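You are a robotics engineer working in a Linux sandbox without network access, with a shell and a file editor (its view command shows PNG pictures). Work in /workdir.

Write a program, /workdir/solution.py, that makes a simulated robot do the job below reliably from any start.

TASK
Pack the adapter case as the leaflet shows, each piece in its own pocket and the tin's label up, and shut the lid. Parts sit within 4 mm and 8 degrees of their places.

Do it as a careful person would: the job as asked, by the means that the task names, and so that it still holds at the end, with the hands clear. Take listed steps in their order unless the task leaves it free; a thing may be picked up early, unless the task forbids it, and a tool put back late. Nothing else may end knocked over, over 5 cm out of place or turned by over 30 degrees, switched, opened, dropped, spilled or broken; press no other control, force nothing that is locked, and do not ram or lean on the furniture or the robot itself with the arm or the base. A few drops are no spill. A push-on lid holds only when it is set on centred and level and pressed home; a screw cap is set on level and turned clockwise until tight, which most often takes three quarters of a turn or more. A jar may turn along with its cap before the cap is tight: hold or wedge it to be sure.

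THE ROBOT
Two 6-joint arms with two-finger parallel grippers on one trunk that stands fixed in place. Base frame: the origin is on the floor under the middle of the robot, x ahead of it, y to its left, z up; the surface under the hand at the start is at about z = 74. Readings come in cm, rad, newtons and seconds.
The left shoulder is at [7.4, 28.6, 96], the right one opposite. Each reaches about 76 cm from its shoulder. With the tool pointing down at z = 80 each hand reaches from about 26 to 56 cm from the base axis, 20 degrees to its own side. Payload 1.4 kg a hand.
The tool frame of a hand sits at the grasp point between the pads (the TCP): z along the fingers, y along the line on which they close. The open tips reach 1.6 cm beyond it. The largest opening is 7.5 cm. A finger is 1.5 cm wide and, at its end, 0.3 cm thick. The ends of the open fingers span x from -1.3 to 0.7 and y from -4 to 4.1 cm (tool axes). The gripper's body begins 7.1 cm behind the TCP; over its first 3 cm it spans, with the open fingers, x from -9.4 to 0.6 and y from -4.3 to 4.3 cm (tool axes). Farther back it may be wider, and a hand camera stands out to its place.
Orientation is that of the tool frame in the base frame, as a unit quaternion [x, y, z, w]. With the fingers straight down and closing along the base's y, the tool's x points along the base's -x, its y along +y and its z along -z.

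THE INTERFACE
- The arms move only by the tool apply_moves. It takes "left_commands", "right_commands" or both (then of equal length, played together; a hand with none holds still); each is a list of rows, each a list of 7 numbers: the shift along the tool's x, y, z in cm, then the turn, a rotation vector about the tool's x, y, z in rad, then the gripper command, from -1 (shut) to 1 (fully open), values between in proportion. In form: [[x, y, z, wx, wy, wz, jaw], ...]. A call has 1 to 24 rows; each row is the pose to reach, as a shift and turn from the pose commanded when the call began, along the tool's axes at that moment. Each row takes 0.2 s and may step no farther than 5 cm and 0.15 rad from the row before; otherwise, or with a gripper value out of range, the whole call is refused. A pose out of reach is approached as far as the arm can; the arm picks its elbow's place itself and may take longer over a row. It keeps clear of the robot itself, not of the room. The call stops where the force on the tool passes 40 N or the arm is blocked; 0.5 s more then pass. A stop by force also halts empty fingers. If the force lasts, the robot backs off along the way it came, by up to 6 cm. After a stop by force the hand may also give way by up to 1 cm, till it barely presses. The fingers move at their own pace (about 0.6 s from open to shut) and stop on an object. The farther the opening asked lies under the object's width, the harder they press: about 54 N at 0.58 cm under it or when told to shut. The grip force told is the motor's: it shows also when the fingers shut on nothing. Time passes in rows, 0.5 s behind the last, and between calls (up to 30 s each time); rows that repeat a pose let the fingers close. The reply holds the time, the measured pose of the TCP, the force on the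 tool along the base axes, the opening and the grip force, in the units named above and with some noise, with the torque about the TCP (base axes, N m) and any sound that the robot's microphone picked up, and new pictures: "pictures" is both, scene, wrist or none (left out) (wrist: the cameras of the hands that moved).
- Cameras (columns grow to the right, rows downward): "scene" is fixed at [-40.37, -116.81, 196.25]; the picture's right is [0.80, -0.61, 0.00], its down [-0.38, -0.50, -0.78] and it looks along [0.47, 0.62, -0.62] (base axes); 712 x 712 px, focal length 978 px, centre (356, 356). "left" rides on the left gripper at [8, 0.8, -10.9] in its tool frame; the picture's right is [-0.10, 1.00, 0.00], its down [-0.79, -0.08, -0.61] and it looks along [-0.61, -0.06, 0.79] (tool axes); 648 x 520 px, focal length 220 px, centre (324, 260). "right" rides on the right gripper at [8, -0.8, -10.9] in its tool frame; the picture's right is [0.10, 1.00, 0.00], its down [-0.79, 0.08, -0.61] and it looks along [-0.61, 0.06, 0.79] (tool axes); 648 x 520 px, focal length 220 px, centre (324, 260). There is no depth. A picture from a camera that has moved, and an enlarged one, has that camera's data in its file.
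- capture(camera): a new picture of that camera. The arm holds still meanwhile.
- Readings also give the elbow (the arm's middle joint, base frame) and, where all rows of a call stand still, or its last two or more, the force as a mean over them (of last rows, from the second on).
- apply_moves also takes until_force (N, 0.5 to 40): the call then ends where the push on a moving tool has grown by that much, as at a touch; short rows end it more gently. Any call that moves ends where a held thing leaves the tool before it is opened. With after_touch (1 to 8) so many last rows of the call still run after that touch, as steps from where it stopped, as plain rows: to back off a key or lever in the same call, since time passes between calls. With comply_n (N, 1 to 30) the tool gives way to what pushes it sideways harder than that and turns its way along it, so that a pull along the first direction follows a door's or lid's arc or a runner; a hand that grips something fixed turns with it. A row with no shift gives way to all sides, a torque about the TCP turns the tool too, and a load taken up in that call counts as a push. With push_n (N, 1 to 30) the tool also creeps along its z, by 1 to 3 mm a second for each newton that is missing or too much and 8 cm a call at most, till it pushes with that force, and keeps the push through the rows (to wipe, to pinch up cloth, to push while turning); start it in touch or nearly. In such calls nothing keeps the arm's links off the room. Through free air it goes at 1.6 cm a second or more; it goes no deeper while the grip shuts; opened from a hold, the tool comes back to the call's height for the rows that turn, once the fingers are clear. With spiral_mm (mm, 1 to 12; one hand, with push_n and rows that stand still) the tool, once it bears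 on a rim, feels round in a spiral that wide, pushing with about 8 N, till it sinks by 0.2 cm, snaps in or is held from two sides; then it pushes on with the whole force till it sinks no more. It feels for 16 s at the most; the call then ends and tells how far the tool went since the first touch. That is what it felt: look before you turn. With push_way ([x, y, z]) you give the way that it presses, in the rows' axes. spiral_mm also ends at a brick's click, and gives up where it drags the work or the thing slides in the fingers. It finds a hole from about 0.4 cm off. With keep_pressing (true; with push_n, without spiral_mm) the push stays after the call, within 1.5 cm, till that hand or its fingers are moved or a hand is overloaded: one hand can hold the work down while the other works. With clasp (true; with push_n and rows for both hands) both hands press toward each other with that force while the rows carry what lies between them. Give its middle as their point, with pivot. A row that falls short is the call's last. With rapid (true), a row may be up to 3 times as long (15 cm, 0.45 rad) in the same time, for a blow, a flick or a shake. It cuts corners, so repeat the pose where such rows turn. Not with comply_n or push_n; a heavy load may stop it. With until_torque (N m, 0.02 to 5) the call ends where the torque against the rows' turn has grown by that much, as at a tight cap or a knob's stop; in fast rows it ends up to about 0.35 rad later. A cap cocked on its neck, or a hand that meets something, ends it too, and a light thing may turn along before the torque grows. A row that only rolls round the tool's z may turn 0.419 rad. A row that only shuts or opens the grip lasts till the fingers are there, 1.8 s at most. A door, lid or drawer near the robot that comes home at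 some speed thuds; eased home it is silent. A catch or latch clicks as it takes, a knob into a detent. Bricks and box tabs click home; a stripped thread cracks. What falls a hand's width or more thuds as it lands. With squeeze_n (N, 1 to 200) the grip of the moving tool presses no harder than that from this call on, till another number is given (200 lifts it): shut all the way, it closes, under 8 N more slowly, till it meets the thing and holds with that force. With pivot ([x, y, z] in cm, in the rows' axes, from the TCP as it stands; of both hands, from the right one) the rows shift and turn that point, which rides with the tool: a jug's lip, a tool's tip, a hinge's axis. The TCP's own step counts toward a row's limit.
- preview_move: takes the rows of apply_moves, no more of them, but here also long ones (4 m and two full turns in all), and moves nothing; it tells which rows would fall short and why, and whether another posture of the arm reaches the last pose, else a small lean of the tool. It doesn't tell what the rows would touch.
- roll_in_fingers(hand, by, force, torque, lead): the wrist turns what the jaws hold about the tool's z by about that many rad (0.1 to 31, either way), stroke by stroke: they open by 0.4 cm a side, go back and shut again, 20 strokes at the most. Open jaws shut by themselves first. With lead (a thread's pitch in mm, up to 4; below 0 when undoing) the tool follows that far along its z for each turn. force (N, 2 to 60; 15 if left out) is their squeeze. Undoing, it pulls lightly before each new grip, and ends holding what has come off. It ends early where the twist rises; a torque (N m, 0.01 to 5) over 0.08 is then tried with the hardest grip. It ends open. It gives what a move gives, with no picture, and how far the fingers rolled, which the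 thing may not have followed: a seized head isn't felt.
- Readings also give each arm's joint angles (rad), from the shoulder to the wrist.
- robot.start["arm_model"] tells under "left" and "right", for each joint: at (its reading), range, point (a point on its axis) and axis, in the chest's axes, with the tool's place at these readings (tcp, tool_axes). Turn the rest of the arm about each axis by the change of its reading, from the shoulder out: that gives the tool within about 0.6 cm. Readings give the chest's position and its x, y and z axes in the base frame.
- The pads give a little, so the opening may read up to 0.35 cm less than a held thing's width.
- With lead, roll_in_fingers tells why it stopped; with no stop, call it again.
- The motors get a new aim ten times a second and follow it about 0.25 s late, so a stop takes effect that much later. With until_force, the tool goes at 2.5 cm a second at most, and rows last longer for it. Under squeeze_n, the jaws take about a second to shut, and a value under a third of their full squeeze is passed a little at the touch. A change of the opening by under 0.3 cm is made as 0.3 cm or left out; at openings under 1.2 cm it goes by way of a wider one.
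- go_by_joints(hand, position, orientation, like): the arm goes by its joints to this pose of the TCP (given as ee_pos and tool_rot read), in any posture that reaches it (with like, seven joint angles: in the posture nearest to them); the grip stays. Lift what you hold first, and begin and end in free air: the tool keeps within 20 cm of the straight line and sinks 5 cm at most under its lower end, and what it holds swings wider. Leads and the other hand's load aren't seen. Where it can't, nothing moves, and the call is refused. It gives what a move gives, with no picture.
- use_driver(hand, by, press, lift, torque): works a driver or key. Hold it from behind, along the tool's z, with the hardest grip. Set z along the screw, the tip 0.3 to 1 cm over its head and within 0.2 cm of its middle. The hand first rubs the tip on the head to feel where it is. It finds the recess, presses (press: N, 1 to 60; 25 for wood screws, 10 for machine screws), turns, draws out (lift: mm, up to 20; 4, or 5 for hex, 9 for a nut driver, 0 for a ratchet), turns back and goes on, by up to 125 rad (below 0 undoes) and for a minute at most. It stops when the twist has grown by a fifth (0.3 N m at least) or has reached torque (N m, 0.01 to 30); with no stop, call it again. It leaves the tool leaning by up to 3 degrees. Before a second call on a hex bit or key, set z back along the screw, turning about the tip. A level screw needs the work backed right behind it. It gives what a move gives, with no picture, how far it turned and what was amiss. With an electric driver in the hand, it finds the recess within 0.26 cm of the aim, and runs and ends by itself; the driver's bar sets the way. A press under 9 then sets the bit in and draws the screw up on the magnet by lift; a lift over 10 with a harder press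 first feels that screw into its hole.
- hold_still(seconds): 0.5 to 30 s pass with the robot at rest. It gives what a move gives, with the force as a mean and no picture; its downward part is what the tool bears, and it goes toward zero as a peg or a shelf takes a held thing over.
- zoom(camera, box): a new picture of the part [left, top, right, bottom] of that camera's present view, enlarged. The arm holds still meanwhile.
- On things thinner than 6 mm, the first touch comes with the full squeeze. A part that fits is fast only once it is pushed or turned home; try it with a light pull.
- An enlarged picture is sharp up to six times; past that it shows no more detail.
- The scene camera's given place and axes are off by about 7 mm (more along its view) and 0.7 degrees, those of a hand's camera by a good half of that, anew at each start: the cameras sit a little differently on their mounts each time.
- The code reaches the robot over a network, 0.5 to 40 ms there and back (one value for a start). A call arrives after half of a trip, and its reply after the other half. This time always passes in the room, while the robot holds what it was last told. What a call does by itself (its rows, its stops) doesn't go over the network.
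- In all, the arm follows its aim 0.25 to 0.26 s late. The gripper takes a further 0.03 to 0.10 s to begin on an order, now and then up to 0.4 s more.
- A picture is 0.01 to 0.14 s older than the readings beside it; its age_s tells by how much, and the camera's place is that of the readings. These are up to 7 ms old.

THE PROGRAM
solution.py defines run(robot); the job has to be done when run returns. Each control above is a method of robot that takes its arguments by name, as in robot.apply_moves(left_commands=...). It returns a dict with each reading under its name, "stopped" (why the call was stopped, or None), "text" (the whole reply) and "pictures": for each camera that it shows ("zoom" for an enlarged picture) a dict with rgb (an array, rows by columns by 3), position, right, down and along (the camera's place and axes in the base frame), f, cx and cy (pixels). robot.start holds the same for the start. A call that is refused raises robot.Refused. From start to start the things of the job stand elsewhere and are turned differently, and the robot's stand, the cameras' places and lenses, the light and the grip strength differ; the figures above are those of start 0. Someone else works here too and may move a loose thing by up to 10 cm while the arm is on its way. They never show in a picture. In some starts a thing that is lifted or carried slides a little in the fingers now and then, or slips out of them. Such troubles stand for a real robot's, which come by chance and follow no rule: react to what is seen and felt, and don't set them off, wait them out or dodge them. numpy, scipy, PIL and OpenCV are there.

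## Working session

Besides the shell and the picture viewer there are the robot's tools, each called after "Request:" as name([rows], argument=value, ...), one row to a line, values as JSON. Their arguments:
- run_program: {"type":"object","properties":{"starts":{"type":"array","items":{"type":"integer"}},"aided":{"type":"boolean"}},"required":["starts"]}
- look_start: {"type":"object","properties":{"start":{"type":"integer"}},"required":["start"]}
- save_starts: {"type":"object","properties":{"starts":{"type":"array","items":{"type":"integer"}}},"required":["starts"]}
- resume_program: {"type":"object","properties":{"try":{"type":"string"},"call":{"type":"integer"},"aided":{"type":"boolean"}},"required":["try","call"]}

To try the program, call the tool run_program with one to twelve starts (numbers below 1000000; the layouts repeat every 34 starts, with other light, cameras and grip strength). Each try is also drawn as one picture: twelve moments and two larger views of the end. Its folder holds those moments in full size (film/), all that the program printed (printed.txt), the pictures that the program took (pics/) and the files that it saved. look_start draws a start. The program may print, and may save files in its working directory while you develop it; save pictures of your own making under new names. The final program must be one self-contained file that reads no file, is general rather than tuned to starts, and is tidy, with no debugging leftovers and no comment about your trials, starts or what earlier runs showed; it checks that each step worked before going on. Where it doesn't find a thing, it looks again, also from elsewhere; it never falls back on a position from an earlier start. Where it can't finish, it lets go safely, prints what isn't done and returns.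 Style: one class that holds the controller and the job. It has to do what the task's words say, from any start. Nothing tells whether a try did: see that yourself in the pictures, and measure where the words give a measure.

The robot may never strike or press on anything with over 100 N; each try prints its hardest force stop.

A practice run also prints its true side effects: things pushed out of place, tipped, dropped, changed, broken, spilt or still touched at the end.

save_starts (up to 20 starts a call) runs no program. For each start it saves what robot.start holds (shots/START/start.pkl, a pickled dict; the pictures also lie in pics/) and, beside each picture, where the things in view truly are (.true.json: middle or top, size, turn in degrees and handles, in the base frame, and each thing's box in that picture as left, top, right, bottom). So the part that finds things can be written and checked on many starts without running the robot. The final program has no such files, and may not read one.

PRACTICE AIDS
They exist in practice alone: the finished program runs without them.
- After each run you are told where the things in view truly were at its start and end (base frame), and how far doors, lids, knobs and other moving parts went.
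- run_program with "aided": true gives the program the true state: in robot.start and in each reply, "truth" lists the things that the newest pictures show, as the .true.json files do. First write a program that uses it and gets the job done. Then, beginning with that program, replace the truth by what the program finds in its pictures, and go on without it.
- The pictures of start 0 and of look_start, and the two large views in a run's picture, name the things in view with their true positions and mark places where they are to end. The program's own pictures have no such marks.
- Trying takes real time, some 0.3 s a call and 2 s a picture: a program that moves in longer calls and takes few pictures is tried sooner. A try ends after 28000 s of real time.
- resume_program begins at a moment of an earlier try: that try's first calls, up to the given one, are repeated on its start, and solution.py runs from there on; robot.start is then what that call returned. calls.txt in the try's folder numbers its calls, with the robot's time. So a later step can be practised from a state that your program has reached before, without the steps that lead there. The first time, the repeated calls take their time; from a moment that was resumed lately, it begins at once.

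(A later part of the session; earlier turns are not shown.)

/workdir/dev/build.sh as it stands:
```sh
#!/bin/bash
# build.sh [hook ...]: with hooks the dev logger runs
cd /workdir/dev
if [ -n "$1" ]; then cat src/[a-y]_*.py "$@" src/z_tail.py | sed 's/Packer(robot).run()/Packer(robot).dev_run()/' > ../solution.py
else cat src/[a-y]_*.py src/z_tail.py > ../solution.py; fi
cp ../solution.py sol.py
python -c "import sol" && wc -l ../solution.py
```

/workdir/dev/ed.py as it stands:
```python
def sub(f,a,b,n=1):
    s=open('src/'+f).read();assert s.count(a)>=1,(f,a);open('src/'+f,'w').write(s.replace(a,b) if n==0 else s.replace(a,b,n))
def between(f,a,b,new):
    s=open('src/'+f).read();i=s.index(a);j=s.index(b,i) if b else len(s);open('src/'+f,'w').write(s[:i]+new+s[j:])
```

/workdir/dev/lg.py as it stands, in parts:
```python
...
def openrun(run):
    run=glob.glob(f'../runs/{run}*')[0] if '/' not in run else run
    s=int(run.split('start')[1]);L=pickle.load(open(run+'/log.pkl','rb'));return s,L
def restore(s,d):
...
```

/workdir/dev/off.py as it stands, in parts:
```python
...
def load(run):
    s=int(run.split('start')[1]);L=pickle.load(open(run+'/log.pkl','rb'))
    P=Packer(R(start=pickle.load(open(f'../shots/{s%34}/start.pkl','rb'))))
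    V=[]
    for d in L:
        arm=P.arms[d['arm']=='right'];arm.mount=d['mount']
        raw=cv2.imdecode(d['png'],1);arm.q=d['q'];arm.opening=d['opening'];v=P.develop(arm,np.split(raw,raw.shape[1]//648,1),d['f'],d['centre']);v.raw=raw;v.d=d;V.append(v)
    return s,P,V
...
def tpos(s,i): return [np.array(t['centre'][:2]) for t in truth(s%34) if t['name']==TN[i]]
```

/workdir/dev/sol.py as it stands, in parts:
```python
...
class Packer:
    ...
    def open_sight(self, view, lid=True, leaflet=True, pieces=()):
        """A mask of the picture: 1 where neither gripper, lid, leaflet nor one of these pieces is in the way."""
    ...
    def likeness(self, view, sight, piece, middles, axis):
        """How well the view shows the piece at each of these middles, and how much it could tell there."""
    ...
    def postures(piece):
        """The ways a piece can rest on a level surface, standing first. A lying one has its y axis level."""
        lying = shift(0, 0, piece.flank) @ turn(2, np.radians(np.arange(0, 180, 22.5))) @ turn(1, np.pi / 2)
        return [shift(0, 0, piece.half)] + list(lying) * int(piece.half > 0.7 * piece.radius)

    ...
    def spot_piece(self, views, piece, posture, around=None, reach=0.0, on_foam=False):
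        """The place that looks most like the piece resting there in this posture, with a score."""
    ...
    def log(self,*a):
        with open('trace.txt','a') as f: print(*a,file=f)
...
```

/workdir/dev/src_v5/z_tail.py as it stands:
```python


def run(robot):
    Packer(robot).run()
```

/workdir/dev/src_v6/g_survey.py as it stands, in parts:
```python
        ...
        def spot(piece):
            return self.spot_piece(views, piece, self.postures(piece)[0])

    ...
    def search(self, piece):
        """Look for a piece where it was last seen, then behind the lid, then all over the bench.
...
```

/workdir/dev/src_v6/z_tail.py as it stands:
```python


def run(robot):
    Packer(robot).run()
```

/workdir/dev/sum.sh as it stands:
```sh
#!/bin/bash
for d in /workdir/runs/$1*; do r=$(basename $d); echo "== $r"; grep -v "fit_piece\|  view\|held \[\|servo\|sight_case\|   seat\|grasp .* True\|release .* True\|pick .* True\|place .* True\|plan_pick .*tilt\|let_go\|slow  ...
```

```bash
cd /workdir/dev; ./sum.sh 034 45 | grep -v "sight_lid\|plan_lid\|swing_lid .* True\|heard: click"; cat ../runs/034*/printed.txt
```

```text
== 034_start140
survey [] True 121.1s
inspect [] True 36.1s
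shut_lid [] True 47.1s
== 034_start141
survey [] True 118.6s
inspect [] True 25.0s
shut_lid [] True 35.8s
== 034_start146
survey [] True 117.5s
inspect [] True 27.2s
shut_lid [] True 36.8s
== 034_start147
pick_out ['small hub'] ('0.66', ([18.7, 32.5, 75.9]), '1.00') 3.3s
search ['small hub'] True 15.5s
survey [] True 161.5s
inspect [] True 29.7s
shut_lid [] True 39.6s
== 034_start151
survey [] True 118.7s
!! 134.4 apply_moves stopped in row 14 (left hand): the held thing left the tool; the commanded pose is n
sight_over_pocket ['left'] None 0.0s
place ['left'] False 15.9s
inspect [] True 8.8s
inspect [] True 26.1s
shut_lid [] True 50.7s
== 034_start161
survey [] True 120.5s
TRUTH moved red injector sleeve [33.1 -9.6 75.6] [ 30.4 -15.1 75.6] 0
pick ['red sleeve'] False 9.1s
find_case_again ['right'] True 3.8s
pick_out ['red sleeve'] ('0.79', ([ 30.3, -15.4, 75.6]), '1.00') 2.1s
search ['red sleeve'] True 6.2s
inspect [] True 30.7s
shut_lid [] True 54.9s
== 034_start166
pick_out ['small ring'] ('0.69', ([64.5, 24.2, 75.1]), '1.00') 2.1s
search ['small ring'] True 22.3s
pick_out ['red sleeve'] ('0.00', False, False) 0.5s
pick_out ['red sleeve'] ('0.00', False, False) 2.3s
pick_out ['red sleeve'] ('0.00', False, False) 2.4s
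pick_out ['red sleeve'] ('0.00', False, False) 0.6s
pick_out ['red sleeve'] ('0.00', False, False) 3.3s
pick_out ['red sleeve'] ('0.00', False, False) 0.5s
pick_out ['red sleeve'] ('0.00', False, False) 3.0s
pick_out ['red sleeve'] ('0.00', False, False) 0.4s
pick_out ['red sleeve'] ('0.00', False, False) 3.3s
pick_out ['red sleeve'] ('0.00', False, False) 0.7s
pick_out ['red sleeve'] ('0.00', False, False) 0.5s
search ['red sleeve'] False 107.9s
survey [] True 245.4s
pick_out ['red sleeve'] ('0.00', False, False) 0.5s
pick_out ['red sleeve'] ('0.00', False, False) 3.5s
pick_out ['red sleeve'] ('0.00', False, False) 2.3s
pick_out ['red sleeve'] ('0.00', False, False) 0.6s
pick_out ['red sleeve'] ('0.00', False, False) 0.4s
pick_out ['red sleeve'] ('0.00', False, False) 2.0s
pick_out ['red sleeve'] ('0.00', False, False) 0.6s
pick_out ['red sleeve'] ('0.00', False, False) 0.4s
pick_out ['red sleeve'] ('0.00', False, False) 2.5s
pick_out ['red sleeve'] ('0.00', False, False) 0.5s
search ['red sleeve'] False 93.2s
pick ['first adapter'] False 8.3s
find_case_again ['left'] True 5.2s
pick_out ['first adapter'] ('0.50', ([23.7, 0.9, 76.9]), '1.00') 2.3s
search ['first adapter'] True 11.5s
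pick ['first adapter'] False 18.2s
find_case_again ['left'] True 6.9s
pick_out ['first adapter'] ('0.50', ([23.7, 0.9, 76.8]), '1.00') 2.9s
search ['first adapter'] True 14.7s
pick ['first adapter'] False 23.0s
find_case_again ['left'] True 4.3s
pick_out ['first adapter'] ('0.68', ([30.9, -1.9, 76.2]), '1.00') 3.1s
search ['first adapter'] True 17.9s
TRUTH moved seal tin [50.2 50.6 75.3] [44.5 45.8 75.3] 0
pick ['tin'] False 10.4s
find_case_again ['left'] True 7.4s
pick_out ['tin'] ('0.68', ([44.4, 46.3, 75.3]), '1.00') 2.1s
search ['tin'] True 11.0s
pick_out ['red sleeve'] ('0.00', False, False) 0.6s
pick_out ['red sleeve'] ('0.79', ([23.6, 1. , 75.7]), '1.00') 2.8s
```

```bash
cd /workdir/dev; ./sum.sh 034_start166 100 | tail -14; cat > w4.py <<'EOF'
from lg import *
s,L=openrun(sys.argv[1])
n=next(i for i,d in enumerate(L) if d['piece'] is not None)
P,_,_=restore(s,L[n]);print(n,[(p.name,None if p.pose is None else p.pose[:2,3].round(1).tolist()) for p in P.pieces])
for p in P.pieces: p.pose=None
vs=[]
for d in L[:n]:
    _,v,_=restore(s,d);a=P.arms[d['arm']=='right'];a.mount=d['mount'];a.home,a.home_point=d['home'];v.arm=a;vs.append(v)
for p in P.pieces:
    sp=P.spot_piece(vs,p,P.postures(p)[0]);print(p.name,round(float(sp.score),2),sp.pose[:2,3].round(1))
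if len(sys.argv)>2:
  at=np.array(eval(sys.argv[2]))
  for i in eval(sys.argv[3]):
    p=P.pieces[i];print(p.name,[np.round(np.ravel(P.likeness(v,P.open_sight(v),p,np.array([[*at,74+p.half]]),np.array([0,0,1.]))),2).tolist() for v in vs], P.spot_piece(vs,p,P.postures(p)[0],at,2).score)
EOF
python w4.py 034_start166 "(23.6,0.8)" "(4,8)"; python lg.py -w 034_start166 0:8
```

```text
pick ['tin'] False 10.4s
find_case_again ['left'] True 7.4s
pick_out ['tin'] ('0.68', ([44.4, 46.3, 75.3]), '1.00') 2.1s
search ['tin'] True 11.0s
pick_out ['red sleeve'] ('0.00', False, False) 0.6s
pick_out ['red sleeve'] ('0.79', ([23.6, 1. , 75.7]), '1.00') 2.8s
search ['red sleeve'] True 30.0s
inspect [] True 32.8s
plan_lid [] ('left', 30, 32, (30.96)) 1.0s
sight_lid [] (None, (105.0)) 0.5s
!! 988.8 apply_moves None ['heard: click']
sight_lid [] (None, (0.0)) 0.5s
swing_lid [] True 48.1s
shut_lid [] True 48.1s
8 [('large ring', [26.5, 24.6]), ('small ring', None), ('large hub', [36.7, 37.8]), ('small hub', [45.7, 39.0]), ('red sleeve', None), ('yellow sleeve', [46.0, -6.3]), ('purple sleeve', [32.2, -21.0]), ('blue sleeve', [23.2, 16.5]), ('first adapter', [23.5, 0.9]), ('second adapter', [27.7, 12.6]), ('tin', [50.2, 50.4])]
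large ring 0.87 [26.5 24.6]
small ring 0.29 [27.4 24.6]
large hub 0.8 [36.7 37.8]
small hub 0.81 [45.7 39. ]
red sleeve 0.5 [23.2  0.9]
yellow sleeve 0.75 [46.  -6.3]
purple sleeve 0.71 [ 32.2 -21. ]
blue sleeve 0.89 [23.2 16.5]
first adapter 0.58 [23.5  0.9]
second adapter 0.58 [23.5  0.9]
tin 0.76 [50.2 50.4]
red sleeve [[0.0, 0.0], [0.0, 0.0], [0.0, 0.0], [0.16, 0.8], [0.0, 0.0], [0.0, 0.0], [0.0, 0.0], [0.28, 0.8]] 0.4559827889032518
first adapter [[0.0, 0.0], [0.0, 0.0], [0.0, 0.0], [0.42, 0.83], [0.0, 0.0], [0.0, 0.0], [0.0, 0.0], [0.37, 0.82]] 0.5380151223747531
```

View /workdir/dev/m0.png

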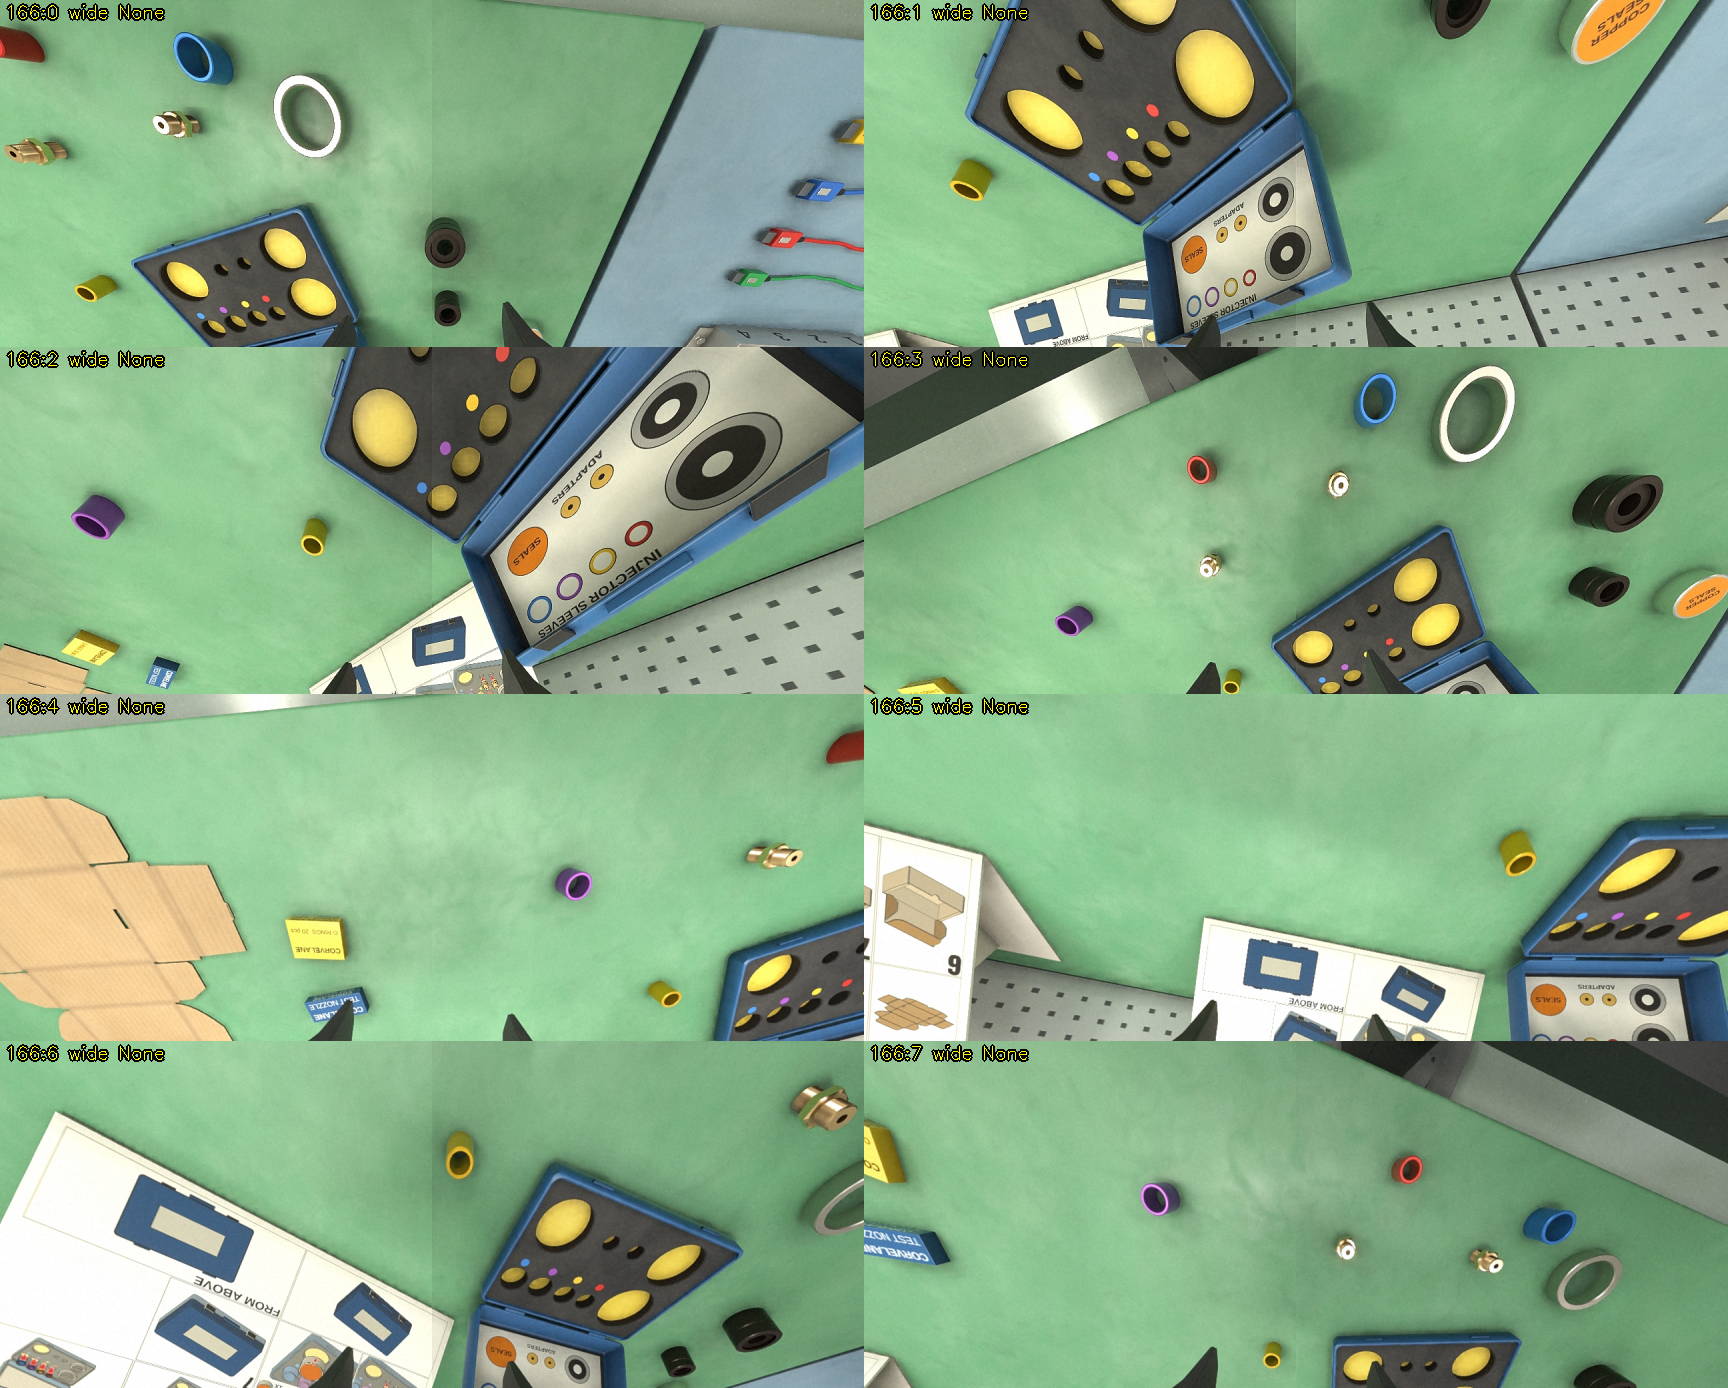

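```bash
cd /workdir/dev; cat > w5.py <<'EOF'
from lg import *
import os
def views(run):
    s,L=openrun(run)
    n=next((i for i,d in enumerate(L) if d['piece'] is not None),0)
    if n<8: return None
    P,_,_=restore(s,L[n])
    for p in P.pieces: p.pose=None
    vs=[]
    for d in L[:n]:
        _,v,_=restore(s,d);a=P.arms[d['arm']=='right'];a.mount=d['mount'];a.home,a.home_point=d['home'];v.arm=a;vs.append(v)
    return s,P,vs
runs=sorted(r for r in glob.glob('../runs/0[23][0-9]_*') if os.path.exists(r+'/log.pkl') and r[8:11]>='024')
if __name__=='__main__':
  out=[]
  for r in runs[int(sys.argv[1])::2]:
    x=views(r)
    if not x: continue
    s,P,vs=x
    sights={id(v):P.open_sight(v) for v in vs};P.open_sight=lambda v:sights[id(v)]
    T=[(tpos(s%34,i)[int(i==9):] or [None])[0] for i in range(11)]
    M=np.array([[np.nan if t is None else P.spot_piece(vs,p,P.postures(p)[0],np.array(t),1.5).score for t in T] for p in P.pieces[:9]+P.pieces[10:]])
    out.append((r,M))
  pickle.dump(out,open(f'w5_{sys.argv[1]}.pkl','wb'))
EOF
for i in 0 1; do OMP_NUM_THREADS=1 timeout 500 python w5.py $i & done; wait; python - <<'EOF'
import pickle,numpy as np
o=pickle.load(open('w5_0.pkl','rb'))+pickle.load(open('w5_1.pkl','rb'))
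M=np.array([m for _,m in o]);np.set_printoptions(linewidth=200,precision=2,suppress=True)
print(len(o));print(np.nanmax(M,0))
for i,j in enumerate([0,1,2,3,4,5,6,7,8,10]): print(j,np.sort(M[:,i,j])[:12])
print(np.sort(M[:,8,9])[:12])
for i,j in ((8,4),(8,5),(5,8),(5,9),(4,8),(8,10)): print(i,j,np.sort(M[:,i,j][~np.isnan(M[:,i,j])])[::-1][:10])
EOF
```

```text
32
[[0.91 0.27 0.15 0.13 0.12 0.05 0.09 0.   0.17 0.16 0.47]
 [0.44 0.9  0.16 0.14 0.13 0.08 0.12 0.   0.17 0.17 0.32]
 [0.29 0.34 0.9  0.51 0.07 0.23 0.27 0.24 0.03 0.11 0.05]
 [0.24 0.4  0.54 0.89 0.12 0.22 0.32 0.15 0.05 0.05 0.06]
 [0.   0.   0.   0.   0.83 0.   0.   0.   0.01 0.02 0.  ]
 [0.   0.   0.   0.   0.01 0.85 0.   0.   0.16 0.18 0.36]
 [0.   0.   0.   0.   0.   0.   0.86 0.   0.   0.   0.  ]
 [0.   0.   0.   0.   0.   0.02 0.   0.91 0.   0.   0.  ]
 [0.05 0.05 0.36 0.35 0.54 0.48 0.02 0.06 0.9  0.88 0.54]
 [0.   0.   0.   0.   0.19 0.01 0.02 0.   0.18 0.14 0.9 ]]
0 [0.39 0.56 0.6  0.67 0.73 0.74 0.76 0.77 0.77 0.78 0.79 0.79]
1 [0.   0.62 0.67 0.67 0.68 0.76 0.79 0.8  0.81 0.83 0.83 0.83]
2 [0.58 0.58 0.59 0.6  0.62 0.67 0.69 0.69 0.7  0.71 0.71 0.75]
3 [0.39 0.56 0.63 0.69 0.7  0.72 0.73 0.74 0.74 0.74 0.75 0.76]
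4 [0.44 0.59 0.59 0.59 0.6  0.62 0.63 0.64 0.65 0.65 0.66 0.67]
5 [0.42 0.5  0.53 0.53 0.56 0.58 0.58 0.6  0.62 0.62 0.63 0.65]
6 [0.58 0.62 0.67 0.68 0.68 0.69 0.7  0.7  0.71 0.71 0.71 0.74]
7 [0.61 0.69 0.69 0.75 0.78 0.78 0.8  0.8  0.81 0.81 0.82 0.82]
8 [0.44 0.58 0.6  0.6  0.62 0.64 0.64 0.65 0.67 0.67 0.75 0.75]
10 [0.38 0.66 0.67 0.68 0.68 0.68 0.7  0.73 0.76 0.76 0.81 0.81]
[0.52 0.57 0.57 0.58 0.59 0.59 0.6  0.61 0.64 0.66 0.67 0.68]
8 4 [0.54 0.33 0.32 0.25 0.22 0.22 0.22 0.21 0.21 0.21]
8 5 [0.48 0.46 0.44 0.43 0.4  0.37 0.36 0.36 0.35 0.35]
5 8 [0.16 0.15 0.15 0.14 0.13 0.13 0.13 0.13 0.13 0.12]
5 9 [0.18 0.16 0.15 0.15 0.14 0.14 0.14 0.13 0.13 0.13]
4 8 [0.01 0.   0.   0.   0.   0.   0.   0.   0.   0.  ]
8 10 [0.54 0.45 0.42 0.4  0.4  0.39 0.39 0.37 0.37 0.37]
```

```bash
cd /workdir/dev; python - <<'EOF'
from ed import *
between('g_survey.py',"        for piece in sorted(self.pieces, key=lambda piece: -spot(piece).score):","        return True\n\n    def search",
"""        # The adapters come last, as other pieces can look like brass.
        for piece in sorted(self.pieces, key=lambda piece: (piece.colour == 'brass', -spot(piece).score)):
            found = spot(piece)
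            if found.score > 0.45:
                piece.pose = found.pose
            else:
                piece.last_seen = found.pose[:3, 3] if found.score > 0.3 else None
                self.search(piece)
""")
EOF
sed -n 78,100p src/g_survey.py; grep -n -B12 -A22 "held thing left" ../runs/034_start151/trace.txt | cut -c1-150
```

```text
        def spot(piece):
            return self.spot_piece(views, piece, self.postures(piece)[0])

        # The adapters come last, as other pieces can look like brass.
        for piece in sorted(self.pieces, key=lambda piece: (piece.colour == 'brass', -spot(piece).score)):
            found = spot(piece)
            if found.score > 0.45:
                piece.pose = found.pose
            else:
                piece.last_seen = found.pose[:3, 3] if found.score > 0.3 else None
                self.search(piece)
        return True

    def search(self, piece):
        """Look for a piece where it was last seen, then behind the lid, then all over the bench.

        Short of a sure sighting, the best one counts.
        """
        points = BENCH[::5, ::5].reshape(-1, 3) + [0, 0, 2]
        points = points[((points[:, :2] > WORK_AREA[0]) & (points[:, :2] < WORK_AREA[1])).all(1)]
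        nearby = [] if piece.last_seen is None else points[norm((points - piece.last_seen)[:, :2], axis=1) < 13]
        behind = points[box_gap(points, self.case(), *BEHIND_LID) < 0]
52-  view 18 pick small ring left 116.0
53-   fit_piece ['small ring'] 0.62 0.4s
54-   fit_piece ['small ring'] 0.62 0.4s
55-   grasp ['left', 'small ring'] True 1.4s
56-  view 19 check_hold small ring left 119.8
57-   fit_piece ['small ring'] 0.52 0.3s
58-     held [ 0.65 -0.02  2.  ] -28.8 op 4.91
59-   pick ['small ring'] True 17.3s
60-  view 20 place small ring left 128.1
61-   fit_piece ['small ring'] 0.71 0.3s
62-     held [ 0.67 -0.01  1.97] -29.0 op 4.91
63-     servo [0.52 0.04] foot 5.21 lean 1.2 sc 0.71
64:   !! 134.4 apply_moves stopped in row 14 (left hand): the held thing left the tool; the commanded pose is now the measured one ['stopped in row 14
65-   sight_over_pocket ['left'] None 0.0s
66-   place ['left'] False 15.9s
67-  view 21 wide None left 142.4
68-  view 22 inspect None left 142.4
69-   fit_piece ['small ring'] 0.77 0.3s
70-   fit_piece ['small ring'] 0.77 0.2s
71-   fit_piece ['small ring'] 0.77 0.2s
72-     seat small ring [-0.07  0.02 -0.08] case lean 0.2 sc 0.77
73-   inspect [] True 8.8s
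74-   plan_pick ['large hub'] ('left', 'tilt 0', array([37.3, 30.9, 78. ])) 0.2s
75-  view 23 pick large hub left 150.0
76-   fit_piece ['large hub'] 0.64 0.4s
77-   fit_piece ['large hub'] 0.64 0.2s
78-  view 24 pick large hub left 153.0
79-   fit_piece ['large hub'] 0.61 0.6s
80-   fit_piece ['large hub'] 0.61 0.4s
81-   grasp ['left', 'large hub'] True 1.8s
82-  view 25 check_hold large hub left 156.7
83-   fit_piece ['large hub'] 0.50 0.5s
84-     held [-0.1  -0.01  1.79] 0.0 op 4.43
85-   pick ['large hub'] True 15.1s
86-  view 26 place large hub left 164.5
```

```bash
cd /workdir/dev; ./build.sh hook_log.py
```

```text
1801 ../solution.py
```

Request:
run_program(starts=[171,177,178,184,186,193,194,197,198,199], aided=true)

```text
start 171: the program ran to its end; ended at 891 s after 432 calls; force stops 0; side effects: none; picture: runs/035_start171/film.png
truly, at the start (base frame, cm): adapter case middle [48.5, 2.0, 75.3], turned -98.0 degrees; large pilot ring middle [71.1, 11.2, 75.1], turned 77.0 degrees; large drive hub middle [52.1, 22.4, 76.1], turned -100.0 degrees; small pilot ring middle [40.6, 21.6, 75.1], turned -97.0 degrees; small drive hub middle [29.5, 22.0, 75.9], turned -62.0 degrees; red injector sleeve middle [60.2, -21.1, 75.6], turned 17.0 degrees; yellow injector sleeve middle [31.5, -20.6, 75.6], turned 127.0 degrees; purple injector sleeve middle [36.3, 10.5, 75.6], turned -67.0 degrees; blue injector sleeve middle [32.3, -5.8, 75.6], turned 166.0 degrees; brass adapter middle [58.7, -29.0, 76.1], turned -158.0 degrees; brass adapter middle [36.4, -19.3, 76.1], turned 131.0 degrees; seal tin middle [29.9, 35.8, 75.3], turned 161.0 degrees; adapter case lid middle [60.5, 0.4, 83.3], turned to 105.0 degrees (shut 0.0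, open 105.0)
truly, at the end (base frame, cm): adapter case middle [48.5, 2.0, 75.3], turned -98.0 degrees; large pilot ring middle [52.4, 8.4, 76.1], turned 89.0 degrees; small pilot ring middle [45.7, 9.3, 76.1], turned -105.0 degrees; small drive hub middle [45.7, 9.3, 76.9], turned -70.0 degrees; yellow injector sleeve middle [51.8, -0.3, 76.4], turned 164.0 degrees; purple injector sleeve middle [51.4, -3.7, 76.4], turned -45.0 degrees; blue injector sleeve middle [50.8, -7.3, 76.4], turned -157.0 degrees; brass adapter middle [45.0, 3.9, 76.9], turned -152.0 degrees; brass adapter middle [44.6, 0.8, 76.9], turned 49.0 degrees; seal tin middle [44.1, -4.8, 76.3], turned 41.0 degrees; o-ring carton middle [41.5, -59.5, 74.8], turned -96.0 degrees; blue square plug middle [34.0, 67.3, 74.8], turned 180.0 degrees; red square plug middle [39.0, 67.3, 74.8], turned 180.0 degrees; nozzle carton middle [50.5, -59.5, 74.9], turned -82.0 degrees; green square plug middle [44.0, 67.3, 74.8], turned 180.0 degrees; brown mailer left inner wall middle [38.0, -71.9, 74.1], turned to -0.0 degrees (shut 90.0, open 0.0)
truly, parts that move: adapter case lid turns from 0 (shut) to 105 (open) degrees: 105 at the start, -0 to 105 on the way, -0 at the end; brown mailer left inner wall turns from 90 (shut) to 0 (open) degrees: -0 at the start, -0 to -0 on the way, -0 at the end

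start 177: the simulator could not run this start; take another

start 178: the simulator could not run this start; take another

start 184: the program ran to its end; ended at 1331 s after 584 calls; force stops 0; side effects: none; picture: runs/035_start184/film.png
truly, at the start (base frame, cm): adapter case middle [49.4, -13.8, 75.3], turned 43.0 degrees; large pilot ring middle [65.4, 11.4, 75.1], turned -161.0 degrees; large drive hub middle [43.2, 12.8, 76.1], turned -82.0 degrees; small pilot ring middle [42.0, 20.5, 75.1], turned -108.0 degrees; small drive hub middle [55.0, 21.9, 75.9], turned -47.0 degrees; red injector sleeve middle [45.6, -37.4, 75.6], turned -95.0 degrees; yellow injector sleeve middle [53.3, 2.8, 75.6], turned -26.0 degrees; purple injector sleeve middle [32.4, -15.5, 75.6], turned 137.0 degrees; blue injector sleeve middle [38.7, -39.7, 75.6], turned -9.0 degrees; brass adapter middle [29.2, 1.4, 76.1], turned 11.0 degrees; brass adapter middle [34.4, -32.8, 76.1], turned 116.0 degrees; seal tin middle [31.9, 11.2, 75.3], turned 157.0 degrees; adapter case lid middle [41.1, -4.8, 83.3], turned to 105.0 degrees (shut 0.0, open 105.0)
truly, at the end (base frame, cm): adapter case middle [49.4, -13.7, 75.3], turned 42.0 degrees; large pilot ring middle [42.3, -16.1, 76.1], turned -85.0 degrees; large drive hub middle [42.2, -16.1, 77.1], turned -107.0 degrees; small pilot ring middle [46.9, -20.9, 76.1], turned -167.0 degrees; small drive hub middle [46.9, -20.9, 76.9], turned -124.0 degrees; red injector sleeve middle [46.1, -11.8, 76.4], turned -56.0 degrees; yellow injector sleeve middle [48.4, -9.8, 76.4], turned 67.0 degrees; purple injector sleeve middle [50.9, -7.4, 76.4], turned 171.0 degrees; blue injector sleeve middle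 [53.5, -5.0, 76.4], turned 41.0 degrees; brass adapter middle [50.9, -17.2, 76.9], turned -28.0 degrees; brass adapter middle [53.1, -15.1, 76.9], turned 143.0 degrees; seal tin middle [57.2, -11.2, 76.3], turned 117.0 degrees; yellow square plug middle [29.0, 57.3, 74.8], turned 180.0 degrees; blue square plug middle [34.0, 57.3, 74.8], turned 180.0 degrees; red square plug middle [39.0, 57.3, 74.8], turned 180.0 degrees; green square plug middle [44.0, 57.3, 74.8], turned 180.0 degrees
truly, parts that move: adapter case lid turns from 0 (shut) to 105 (open) degrees: 105 at the start, -0 to 105 on the way, -0 at the end

start 186: the simulator could not run this start; take another

start 193: the simulator could not run this start; take another

start 194: the simulator could not run this start; take another

start 197: the simulator could not run this start; take another

start 198: the program ran to its end; ended at 977 s after 452 calls; force stops 0; side effects: none; picture: runs/035_start198/film.png
truly, at the start (base frame, cm): adapter case middle [51.9, -8.4, 75.3], turned 151.0 degrees; large pilot ring middle [58.9, 14.0, 75.1], turned 116.0 degrees; large drive hub middle [71.7, 11.7, 76.1], turned 88.0 degrees; small pilot ring middle [39.9, 27.8, 75.1], turned -121.0 degrees; small drive hub middle [49.5, 16.9, 75.9], turned 54.0 degrees; red injector sleeve middle [34.1, -25.7, 75.6], turned 69.0 degrees; yellow injector sleeve middle [32.7, -32.4, 75.6], turned -25.0 degrees; purple injector sleeve middle [62.1, -30.8, 75.6], turned -102.0 degrees; blue injector sleeve middle [59.0, -25.6, 75.6], turned -121.0 degrees; brass adapter middle [46.4, -37.6, 76.1], turned -54.0 degrees; brass adapter middle [45.9, -23.8, 76.1], turned -156.0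 degrees; seal tin middle [39.5, 16.1, 75.3], turned 104.0 degrees; adapter case lid middle [46.0, -19.0, 83.3], turned to 105.0 degrees (shut 0.0, open 105.0); yellow square plug middle [34.0, 62.3, 74.8], turned 180.0 degrees; blue square plug middle [39.0, 62.3, 74.8], turned 180.0 degrees; red square plug middle [44.0, 62.3, 74.8], turned 180.0 degrees
truly, at the end (base frame, cm): adapter case middle [51.9, -8.3, 75.3], turned 151.0 degrees; large pilot ring middle [56.3, -14.2, 76.1], turned 99.0 degrees; small pilot ring middle [59.6, -8.4, 76.1], turned 92.0 degrees; small drive hub middle [59.7, -8.4, 76.9], turned 17.0 degrees; seal tin middle [47.1, -1.7, 76.3], turned 89.0 degrees; yellow square plug middle [34.0, 62.3, 74.8], turned 180.0 degrees; blue square plug middle [39.0, 62.3, 74.8], turned 180.0 degrees; red square plug middle [44.0, 62.3, 74.8], turned 180.0 degrees; o-ring carton middle [46.5, -64.5, 74.8], turned -96.0 degrees; green square plug middle [49.0, 62.3, 74.8], turned 180.0 degrees; nozzle carton middle [55.5, -64.5, 74.9], turned -82.0 degrees
truly, parts that move: adapter case lid turns from 0 (shut) to 105 (open) degrees: 105 at the start, -0 to 105 on the way, -0 at the end; brown mailer left inner wall turns from 90 (shut) to 0 (open) degrees: -0 at the start, -0 to -0 on the way, -0 at the end

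start 199: the program ran to its end; ended at 825 s after 369 calls; force stops 0; side effects: none; picture: runs/035_start199/film.png
truly, at the start (base frame, cm): adapter case middle [50.0, -0.4, 75.3], turned 97.0 degrees; large pilot ring middle [29.2, 26.3, 75.1], turned -101.0 degrees; large drive hub middle [41.7, 19.4, 76.1], turned 1.0 degrees; small pilot ring middle [61.5, 18.6, 75.1], turned 17.0 degrees; small drive hub middle [53.9, 22.7, 75.9], turned 158.0 degrees; red injector sleeve middle [49.1, -25.3, 75.6], turned 12.0 degrees; yellow injector sleeve middle [50.3, -35.0, 75.6], turned 1.0 degrees; purple injector sleeve middle [33.8, -32.1, 75.6], turned -141.0 degrees; blue injector sleeve middle [50.2, -19.0, 75.6], turned 114.0 degrees; brass adapter middle [40.3, -21.3, 76.1], turned -123.0 degrees; brass adapter middle [32.4, 1.1, 76.1], turned 8.0 degrees; seal tin middle [33.0, 15.4, 75.3], turned -55.0 degrees; adapter case lid middle [38.0, -1.9, 83.3], turned to 105.0 degrees (shut 0.0, open 105.0); yellow square plug middle [29.0, 62.3, 74.8], turned 180.0 degrees; blue square plug middle [34.0, 62.3, 74.8], turned 180.0 degrees; red square plug middle [39.0, 62.3, 74.8], turned 180.0 degrees
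truly, at the end (base frame, cm): adapter case middle [50.0, -0.4, 75.3], turned 97.0 degrees; large pilot ring middle [47.8, -7.5, 76.1], turned -57.0 degrees; large drive hub middle [47.8, -7.4, 77.1], turned -38.0 degrees; brass adapter middle [53.8, -1.4, 76.9], turned -87.0 degrees; brass adapter middle [53.5, 1.8, 76.9], turned -90.0 degrees; seal tin middle [52.5, 7.4, 76.3], turned -26.0 degrees; yellow square plug middle [29.0, 62.3, 74.8], turned 180.0 degrees; blue square plug middle [34.0, 62.3, 74.8], turned 180.0 degrees; red square plug middle [39.0, 62.3, 74.8], turned 180.0 degrees; green square plug middle [44.0, 62.3, 74.8], turned 180.0 degrees; o-ring carton middle [41.5, -64.5, 74.8], turned -96.0 degrees; nozzle carton middle [50.5, -64.5, 74.9], turned -82.0 degrees; brown mailer left inner wall middle [38.0, -76.9, 74.1], turned to -0.0 degrees (shut 90.0, open 0.0)
truly, parts that move: adapter case lid turns from 0 (shut) to 105 (open) degrees: 105 at the start, -0 to 105 on the way, -0 at the end; brown mailer left inner wall turns from 90 (shut) to 0 (open) degrees: -0 at the start, -0 to -0 on the way, -0 at the end
```

```bash
cd /workdir/dev; ps aux --sort=-%mem | head -8 | cut -c1-160; free -m; df -h /workdir /tmp | cat; du -sh ../runs; ls ../runs | tail -12; ls ../runs/035_start177 2>/dev/null | head; ./sum.sh 035 45 | grep -v "sight_lid\|plan_lid\|swing_lid .* True\|heard: click"; cat ../runs/035*/printed.txt
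```

```text
USER       PID %CPU %MEM    VSZ   RSS TTY      STAT START   TIME COMMAND
root         1  0.5  0.3  67548 15068 ?        S<Ll Dec24   5:26 /process_api --firecracker-init --addr 0.0.0.0:2024 --max-ws-buffer-size 32768 --block-local-co
agent    20418  0.0  0.1   7112  4236 ?        R    09:06   0:00 ps aux --sort=-%mem
agent    20420  0.0  0.0   7696  3332 ?        S    09:06   0:00 cut -c1-160
agent      445  0.0  0.0   6040  3292 ?        Ss   Dec24   0:00 bash /dev/fd/3
agent    20414  0.0  0.0   6040  3288 ?        S    09:06   0:00 bash /dev/fd/3
agent    20419  0.0  0.0   7696  3260 ?        S    09:06   0:00 head -8
               total        used        free      shared  buff/cache   available
Mem:            3984         383        3381          13         459        3601
Swap:              0           0           0
Filesystem      Size  Used Avail Use% Mounted on
/dev/vda        252G  9.4G   72G  12% /
/dev/vda        252G  9.4G   72G  12% /
7.7G	../runs
034_start161
034_start166
035_start171
035_start177
035_start178
035_start184
035_start186
035_start193
035_start194
035_start197
035_start198
035_start199
pics
printed.txt
solution.py
== 035_start171
survey [] True 668.0s
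plan_pick ['large ring'] None 0.0s
plan_rest ['left'] ('tilt 51', ([54. , 32. , 75.1]), 'up 1.00') 0.3s
set_down ['left'] True 14.5s
fetch_from_behind_lid ['large ring'] True 134.0s
TRUTH moved large pilot ring [53.9 32. 75.1] [60.2 29.8 75.1] 0
TRUTH moved large pilot ring [60.2 29.8 75.1] [62.8 28.9 75.1] 0
pick ['large ring'] False 16.3s
find_case_again ['left'] True 5.6s
pick_out ['large ring'] ('0.67', ([62.8, 29. , 74.9]), '1.00') 3.0s
search ['large ring'] True 12.2s
place ['right'] False 58.7s
find_case_again ['right'] True 9.0s
sight_over_pocket ['left'] None 1.7s
place ['left'] False 40.3s
find_case_again ['left'] True 7.7s
inspect [] True 39.9s
shut_lid [] True 53.6s
== 035_start177
== 035_start178
== 035_start184
survey [] True 730.0s
plan_rest ['left'] ('tilt 35', ([54. , 12. , 75.1]), 'up 1.00') 0.3s
set_down ['left'] True 13.3s
place ['right'] False 70.5s
find_case_again ['right'] True 13.2s
plan_rest ['left'] ('tilt 14', ([54. , 12. , 75.6]), 'up 1.00') 0.2s
set_down ['left'] True 14.3s
place ['right'] False 46.3s
find_case_again ['right'] True 11.2s
place ['right'] False 239.1s
find_case_again ['right'] True 16.4s
inspect [] True 32.0s
shut_lid [] True 47.8s
== 035_start186
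== 035_start193
== 035_start194
== 035_start197
== 035_start198
survey [] True 690.7s
!! 143.6 apply_moves stopped in row 8 (left hand): the held thing left the tool; the commanded pose is no
engage ['left'] False 4.7s
place ['left'] False 4.7s
pick_out ['small ring'] ('0.70', ([47.9, 26.8, 75. ]), '1.00') 2.3s
search ['small ring'] True 8.4s
place ['left'] False 36.5s
find_case_again ['left'] True 7.2s
plan_pick ['blue sleeve'] None 0.0s
plan_rest ['right'] ('tilt 53', ([ 50. , -32. , 75.6]), 'up 1.00') 0.4s
set_down ['right'] True 24.7s
fetch_from_behind_lid ['blue sleeve'] True 111.7s
plan_rest ['right'] ('tilt 56', ([ 42. , -28. , 76.1]), 'up 1.00') 0.4s
set_down ['right'] True 19.6s
inspect [] True 41.7s
shut_lid [] True 53.2s
== 035_start199
survey [] True 703.4s
pick ['second adapter'] False 44.8s
find_case_again ['right'] True 27.0s
pick_out ['second adapter'] ('0.61', ([32.3, 0.4, 76.4]), '1.00') 3.2s
search ['second adapter'] True 16.8s
inspect [] True 40.4s
shut_lid [] True 46.4sgrep: /workdir/runs/035_start177/trace.txt: No such file or directory
```

```bash
cd /workdir/dev; for s in 177 178 186 193; do ls -la ../runs/035_start$s ../runs/035_start$s/pics | head -12; cat ../runs/035_start$s/printed.txt; done 2>&1 | head -40; ls -la --time-style=full-iso ../runs/035*/printed.txt | cut -c30-; head -14 ../runs/035_start171/trace.txt; head -20 ../runs/035_start171/calls.txt | cut -c1-120
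```

```text
../runs/035_start177:
total 112
drwxr-xr-x  4 agent agent  4096 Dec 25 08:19 .
drwxr-xr-x 99 agent agent  4096 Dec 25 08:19 ..
drwxr-xr-x  2 agent agent  4096 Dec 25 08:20 .link
drwxr-xr-x  2 agent agent  4096 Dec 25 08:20 pics
-rw-r--r--  1 agent agent     0 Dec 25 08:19 printed.txt
-rw-r--r--  1 agent agent 96665 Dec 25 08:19 solution.py

../runs/035_start177/pics:
total 2848
drwxr-xr-x 2 agent agent   4096 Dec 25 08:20 .
../runs/035_start178:
total 116
drwxr-xr-x  4 agent agent  4096 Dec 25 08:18 .
drwxr-xr-x 99 agent agent  4096 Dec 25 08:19 ..
drwxr-xr-x  2 agent agent  4096 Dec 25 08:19 .link
drwxr-xr-x  2 agent agent  4096 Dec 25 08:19 pics
-rw-r--r--  1 agent agent     0 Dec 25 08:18 printed.txt
-rw-r--r--  1 agent agent 96665 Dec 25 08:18 solution.py
-rw-r--r--  1 agent agent   234 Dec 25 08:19 trace.txt

../runs/035_start178/pics:
total 8132
../runs/035_start186:
total 116
drwxr-xr-x  4 agent agent  4096 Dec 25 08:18 .
drwxr-xr-x 99 agent agent  4096 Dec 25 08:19 ..
drwxr-xr-x  2 agent agent  4096 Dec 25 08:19 .link
drwxr-xr-x  2 agent agent  4096 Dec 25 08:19 pics
-rw-r--r--  1 agent agent     0 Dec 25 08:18 printed.txt
-rw-r--r--  1 agent agent 96665 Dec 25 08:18 solution.py
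-rw-r--r--  1 agent agent   235 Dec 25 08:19 trace.txt

../runs/035_start186/pics:
total 10492
../runs/035_start193:
total 116
drwxr-xr-x  4 agent agent  4096 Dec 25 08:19 .
drwxr-xr-x 99 agent agent  4096 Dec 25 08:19 ..
26-12-25 08:19:17.037678510 +0000 ../runs/035_start171/printed.txt
26-12-25 08:19:49.365677058 +0000 ../runs/035_start177/printed.txt
26-12-25 08:18:45.505020263 +0000 ../runs/035_start178/printed.txt
26-12-25 08:19:50.529677005 +0000 ../runs/035_start184/printed.txt
26-12-25 08:18:45.773679914 +0000 ../runs/035_start186/printed.txt
26-12-25 08:19:18.366737950 +0000 ../runs/035_start193/printed.txt
26-12-25 08:19:15.771946226 +0000 ../runs/035_start194/printed.txt
26-12-25 08:18:45.854538113 +0000 ../runs/035_start197/printed.txt
26-12-25 08:19:19.133680736 +0000 ../runs/035_start198/printed.txt
26-12-25 08:18:45.161679941 +0000 ../runs/035_start199/printed.txt
  view 0 wide None left 8.4
  view 1 wide None left 10.9
  view 2 wide None left 13.3
  view 3 wide None left 15.5
  view 4 wide None right 21.3
  view 5 wide None right 23.6
  view 6 wide None right 26.0
  view 7 wide None right 28.1
   survey [] True 668.0s
   plan_pick ['large ring'] None 0.0s
   plan_lid [] ('left', 10, 10, np.float64(10.42)) 0.6s
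  view 8 wide None left 71.1
   sight_lid [] (None, np.float64(105.0)) 0.3s
   TRUTH moved adapter case lid [60.5  0.4 83.3] [57.4  0.8 84.6] None
1 3.6 s apply_moves
2 6.7 s apply_moves
3 6.7 s capture
4 8.4 s apply_moves
5 8.4 s zoom
6 8.5 s zoom
7 10.9 s apply_moves
8 10.9 s zoom
9 10.9 s zoom
10 13.3 s apply_moves
11 13.3 s zoom
12 13.4 s zoom
13 15.5 s apply_moves
14 15.5 s zoom
15 15.5 s zoom
16 19.5 s apply_moves
17 21.3 s apply_moves
18 21.3 s zoom
19 21.3 s zoom
20 23.6 s apply_moves
```

```bash
cd /workdir/dev; grep -n "maps\|\.rgb\|\.field\|earlier\|look_over_case\|look_toward" src/*.py | cut -c1-170
```

```text
src/a_head.py:228:def colour_maps(rgb):
src/d_see.py:24:                      rgb=rgb, maps=colour_maps(rgb * arm.gain), field=edge_field(rgb))
src/d_see.py:87:        field = [cv2.GaussianBlur(part, (0, 0), size) * sight for part in (view.field.real, view.field.imag)]
src/d_see.py:146:            return norm([sample(plane, inner) - sample(plane, outer) for plane in cv2.split(view.rgb)], axis=0)
src/d_see.py:147:        return sample(view.maps[contrast], inner) - sample(view.maps[contrast], outer)
src/e_case.py:31:        """The view's colour maps as a plan of the bench at this height; 0 where nothing shows."""
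src/e_case.py:34:        return cv2.GaussianBlur(np.dstack([sample(view.maps[name] * sight, pixels) for name in colours]), (0, 0), 1)
src/e_case.py:96:        brightest = np.max([other.maps['brightness'] for other in views], 0)
src/e_case.py:119:            blue, green, dark = (view.maps[name] for name in ('blue', 'green', 'dark'))
src/f_pieces.py:16:        plans = np.dstack([sample(overview.maps[name], pixels) for name in ('white', 'green')]) * np.float32(0.6)
src/f_pieces.py:39:        from_base, colour = inv(camera), view.maps[piece.colour]
src/f_pieces.py:56:        score[near] = own * (0.75 + 0.25 * share(view.maps['green'], outside)[0]) - share(colour, outside)[0]
src/g_survey.py:13:    def look_toward(self, arms, points, earlier=()):
src/g_survey.py:14:        """Take a wide view from the pose that shows the points best, unlike the earlier views.
src/g_survey.py:28:            for view in earlier:
src/g_survey.py:39:    def look_over_case(self, arms, earlier=()):
src/g_survey.py:40:        return self.look_toward(arms, apply(self.case(), np.c_[POCKETS[:, :2], [FOAM] * len(POCKETS)]), earlier)
src/g_survey.py:46:            view = self.look_over_case(arms, views)
src/g_survey.py:72:                view = arm.case_views < 3 and self.look_over_case([arm], useful)
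src/g_survey.py:104:                view = best.score < SURE and len(hidden) and self.look_toward(self.arms, hidden, views)
src/i_act.py:168:            view = pieces and self.look_toward(self.arms, middles, views)
src/i_act.py:270:        view = self.look_toward([arm], apply(self.lid(), corners(*LID_BOX)))
```

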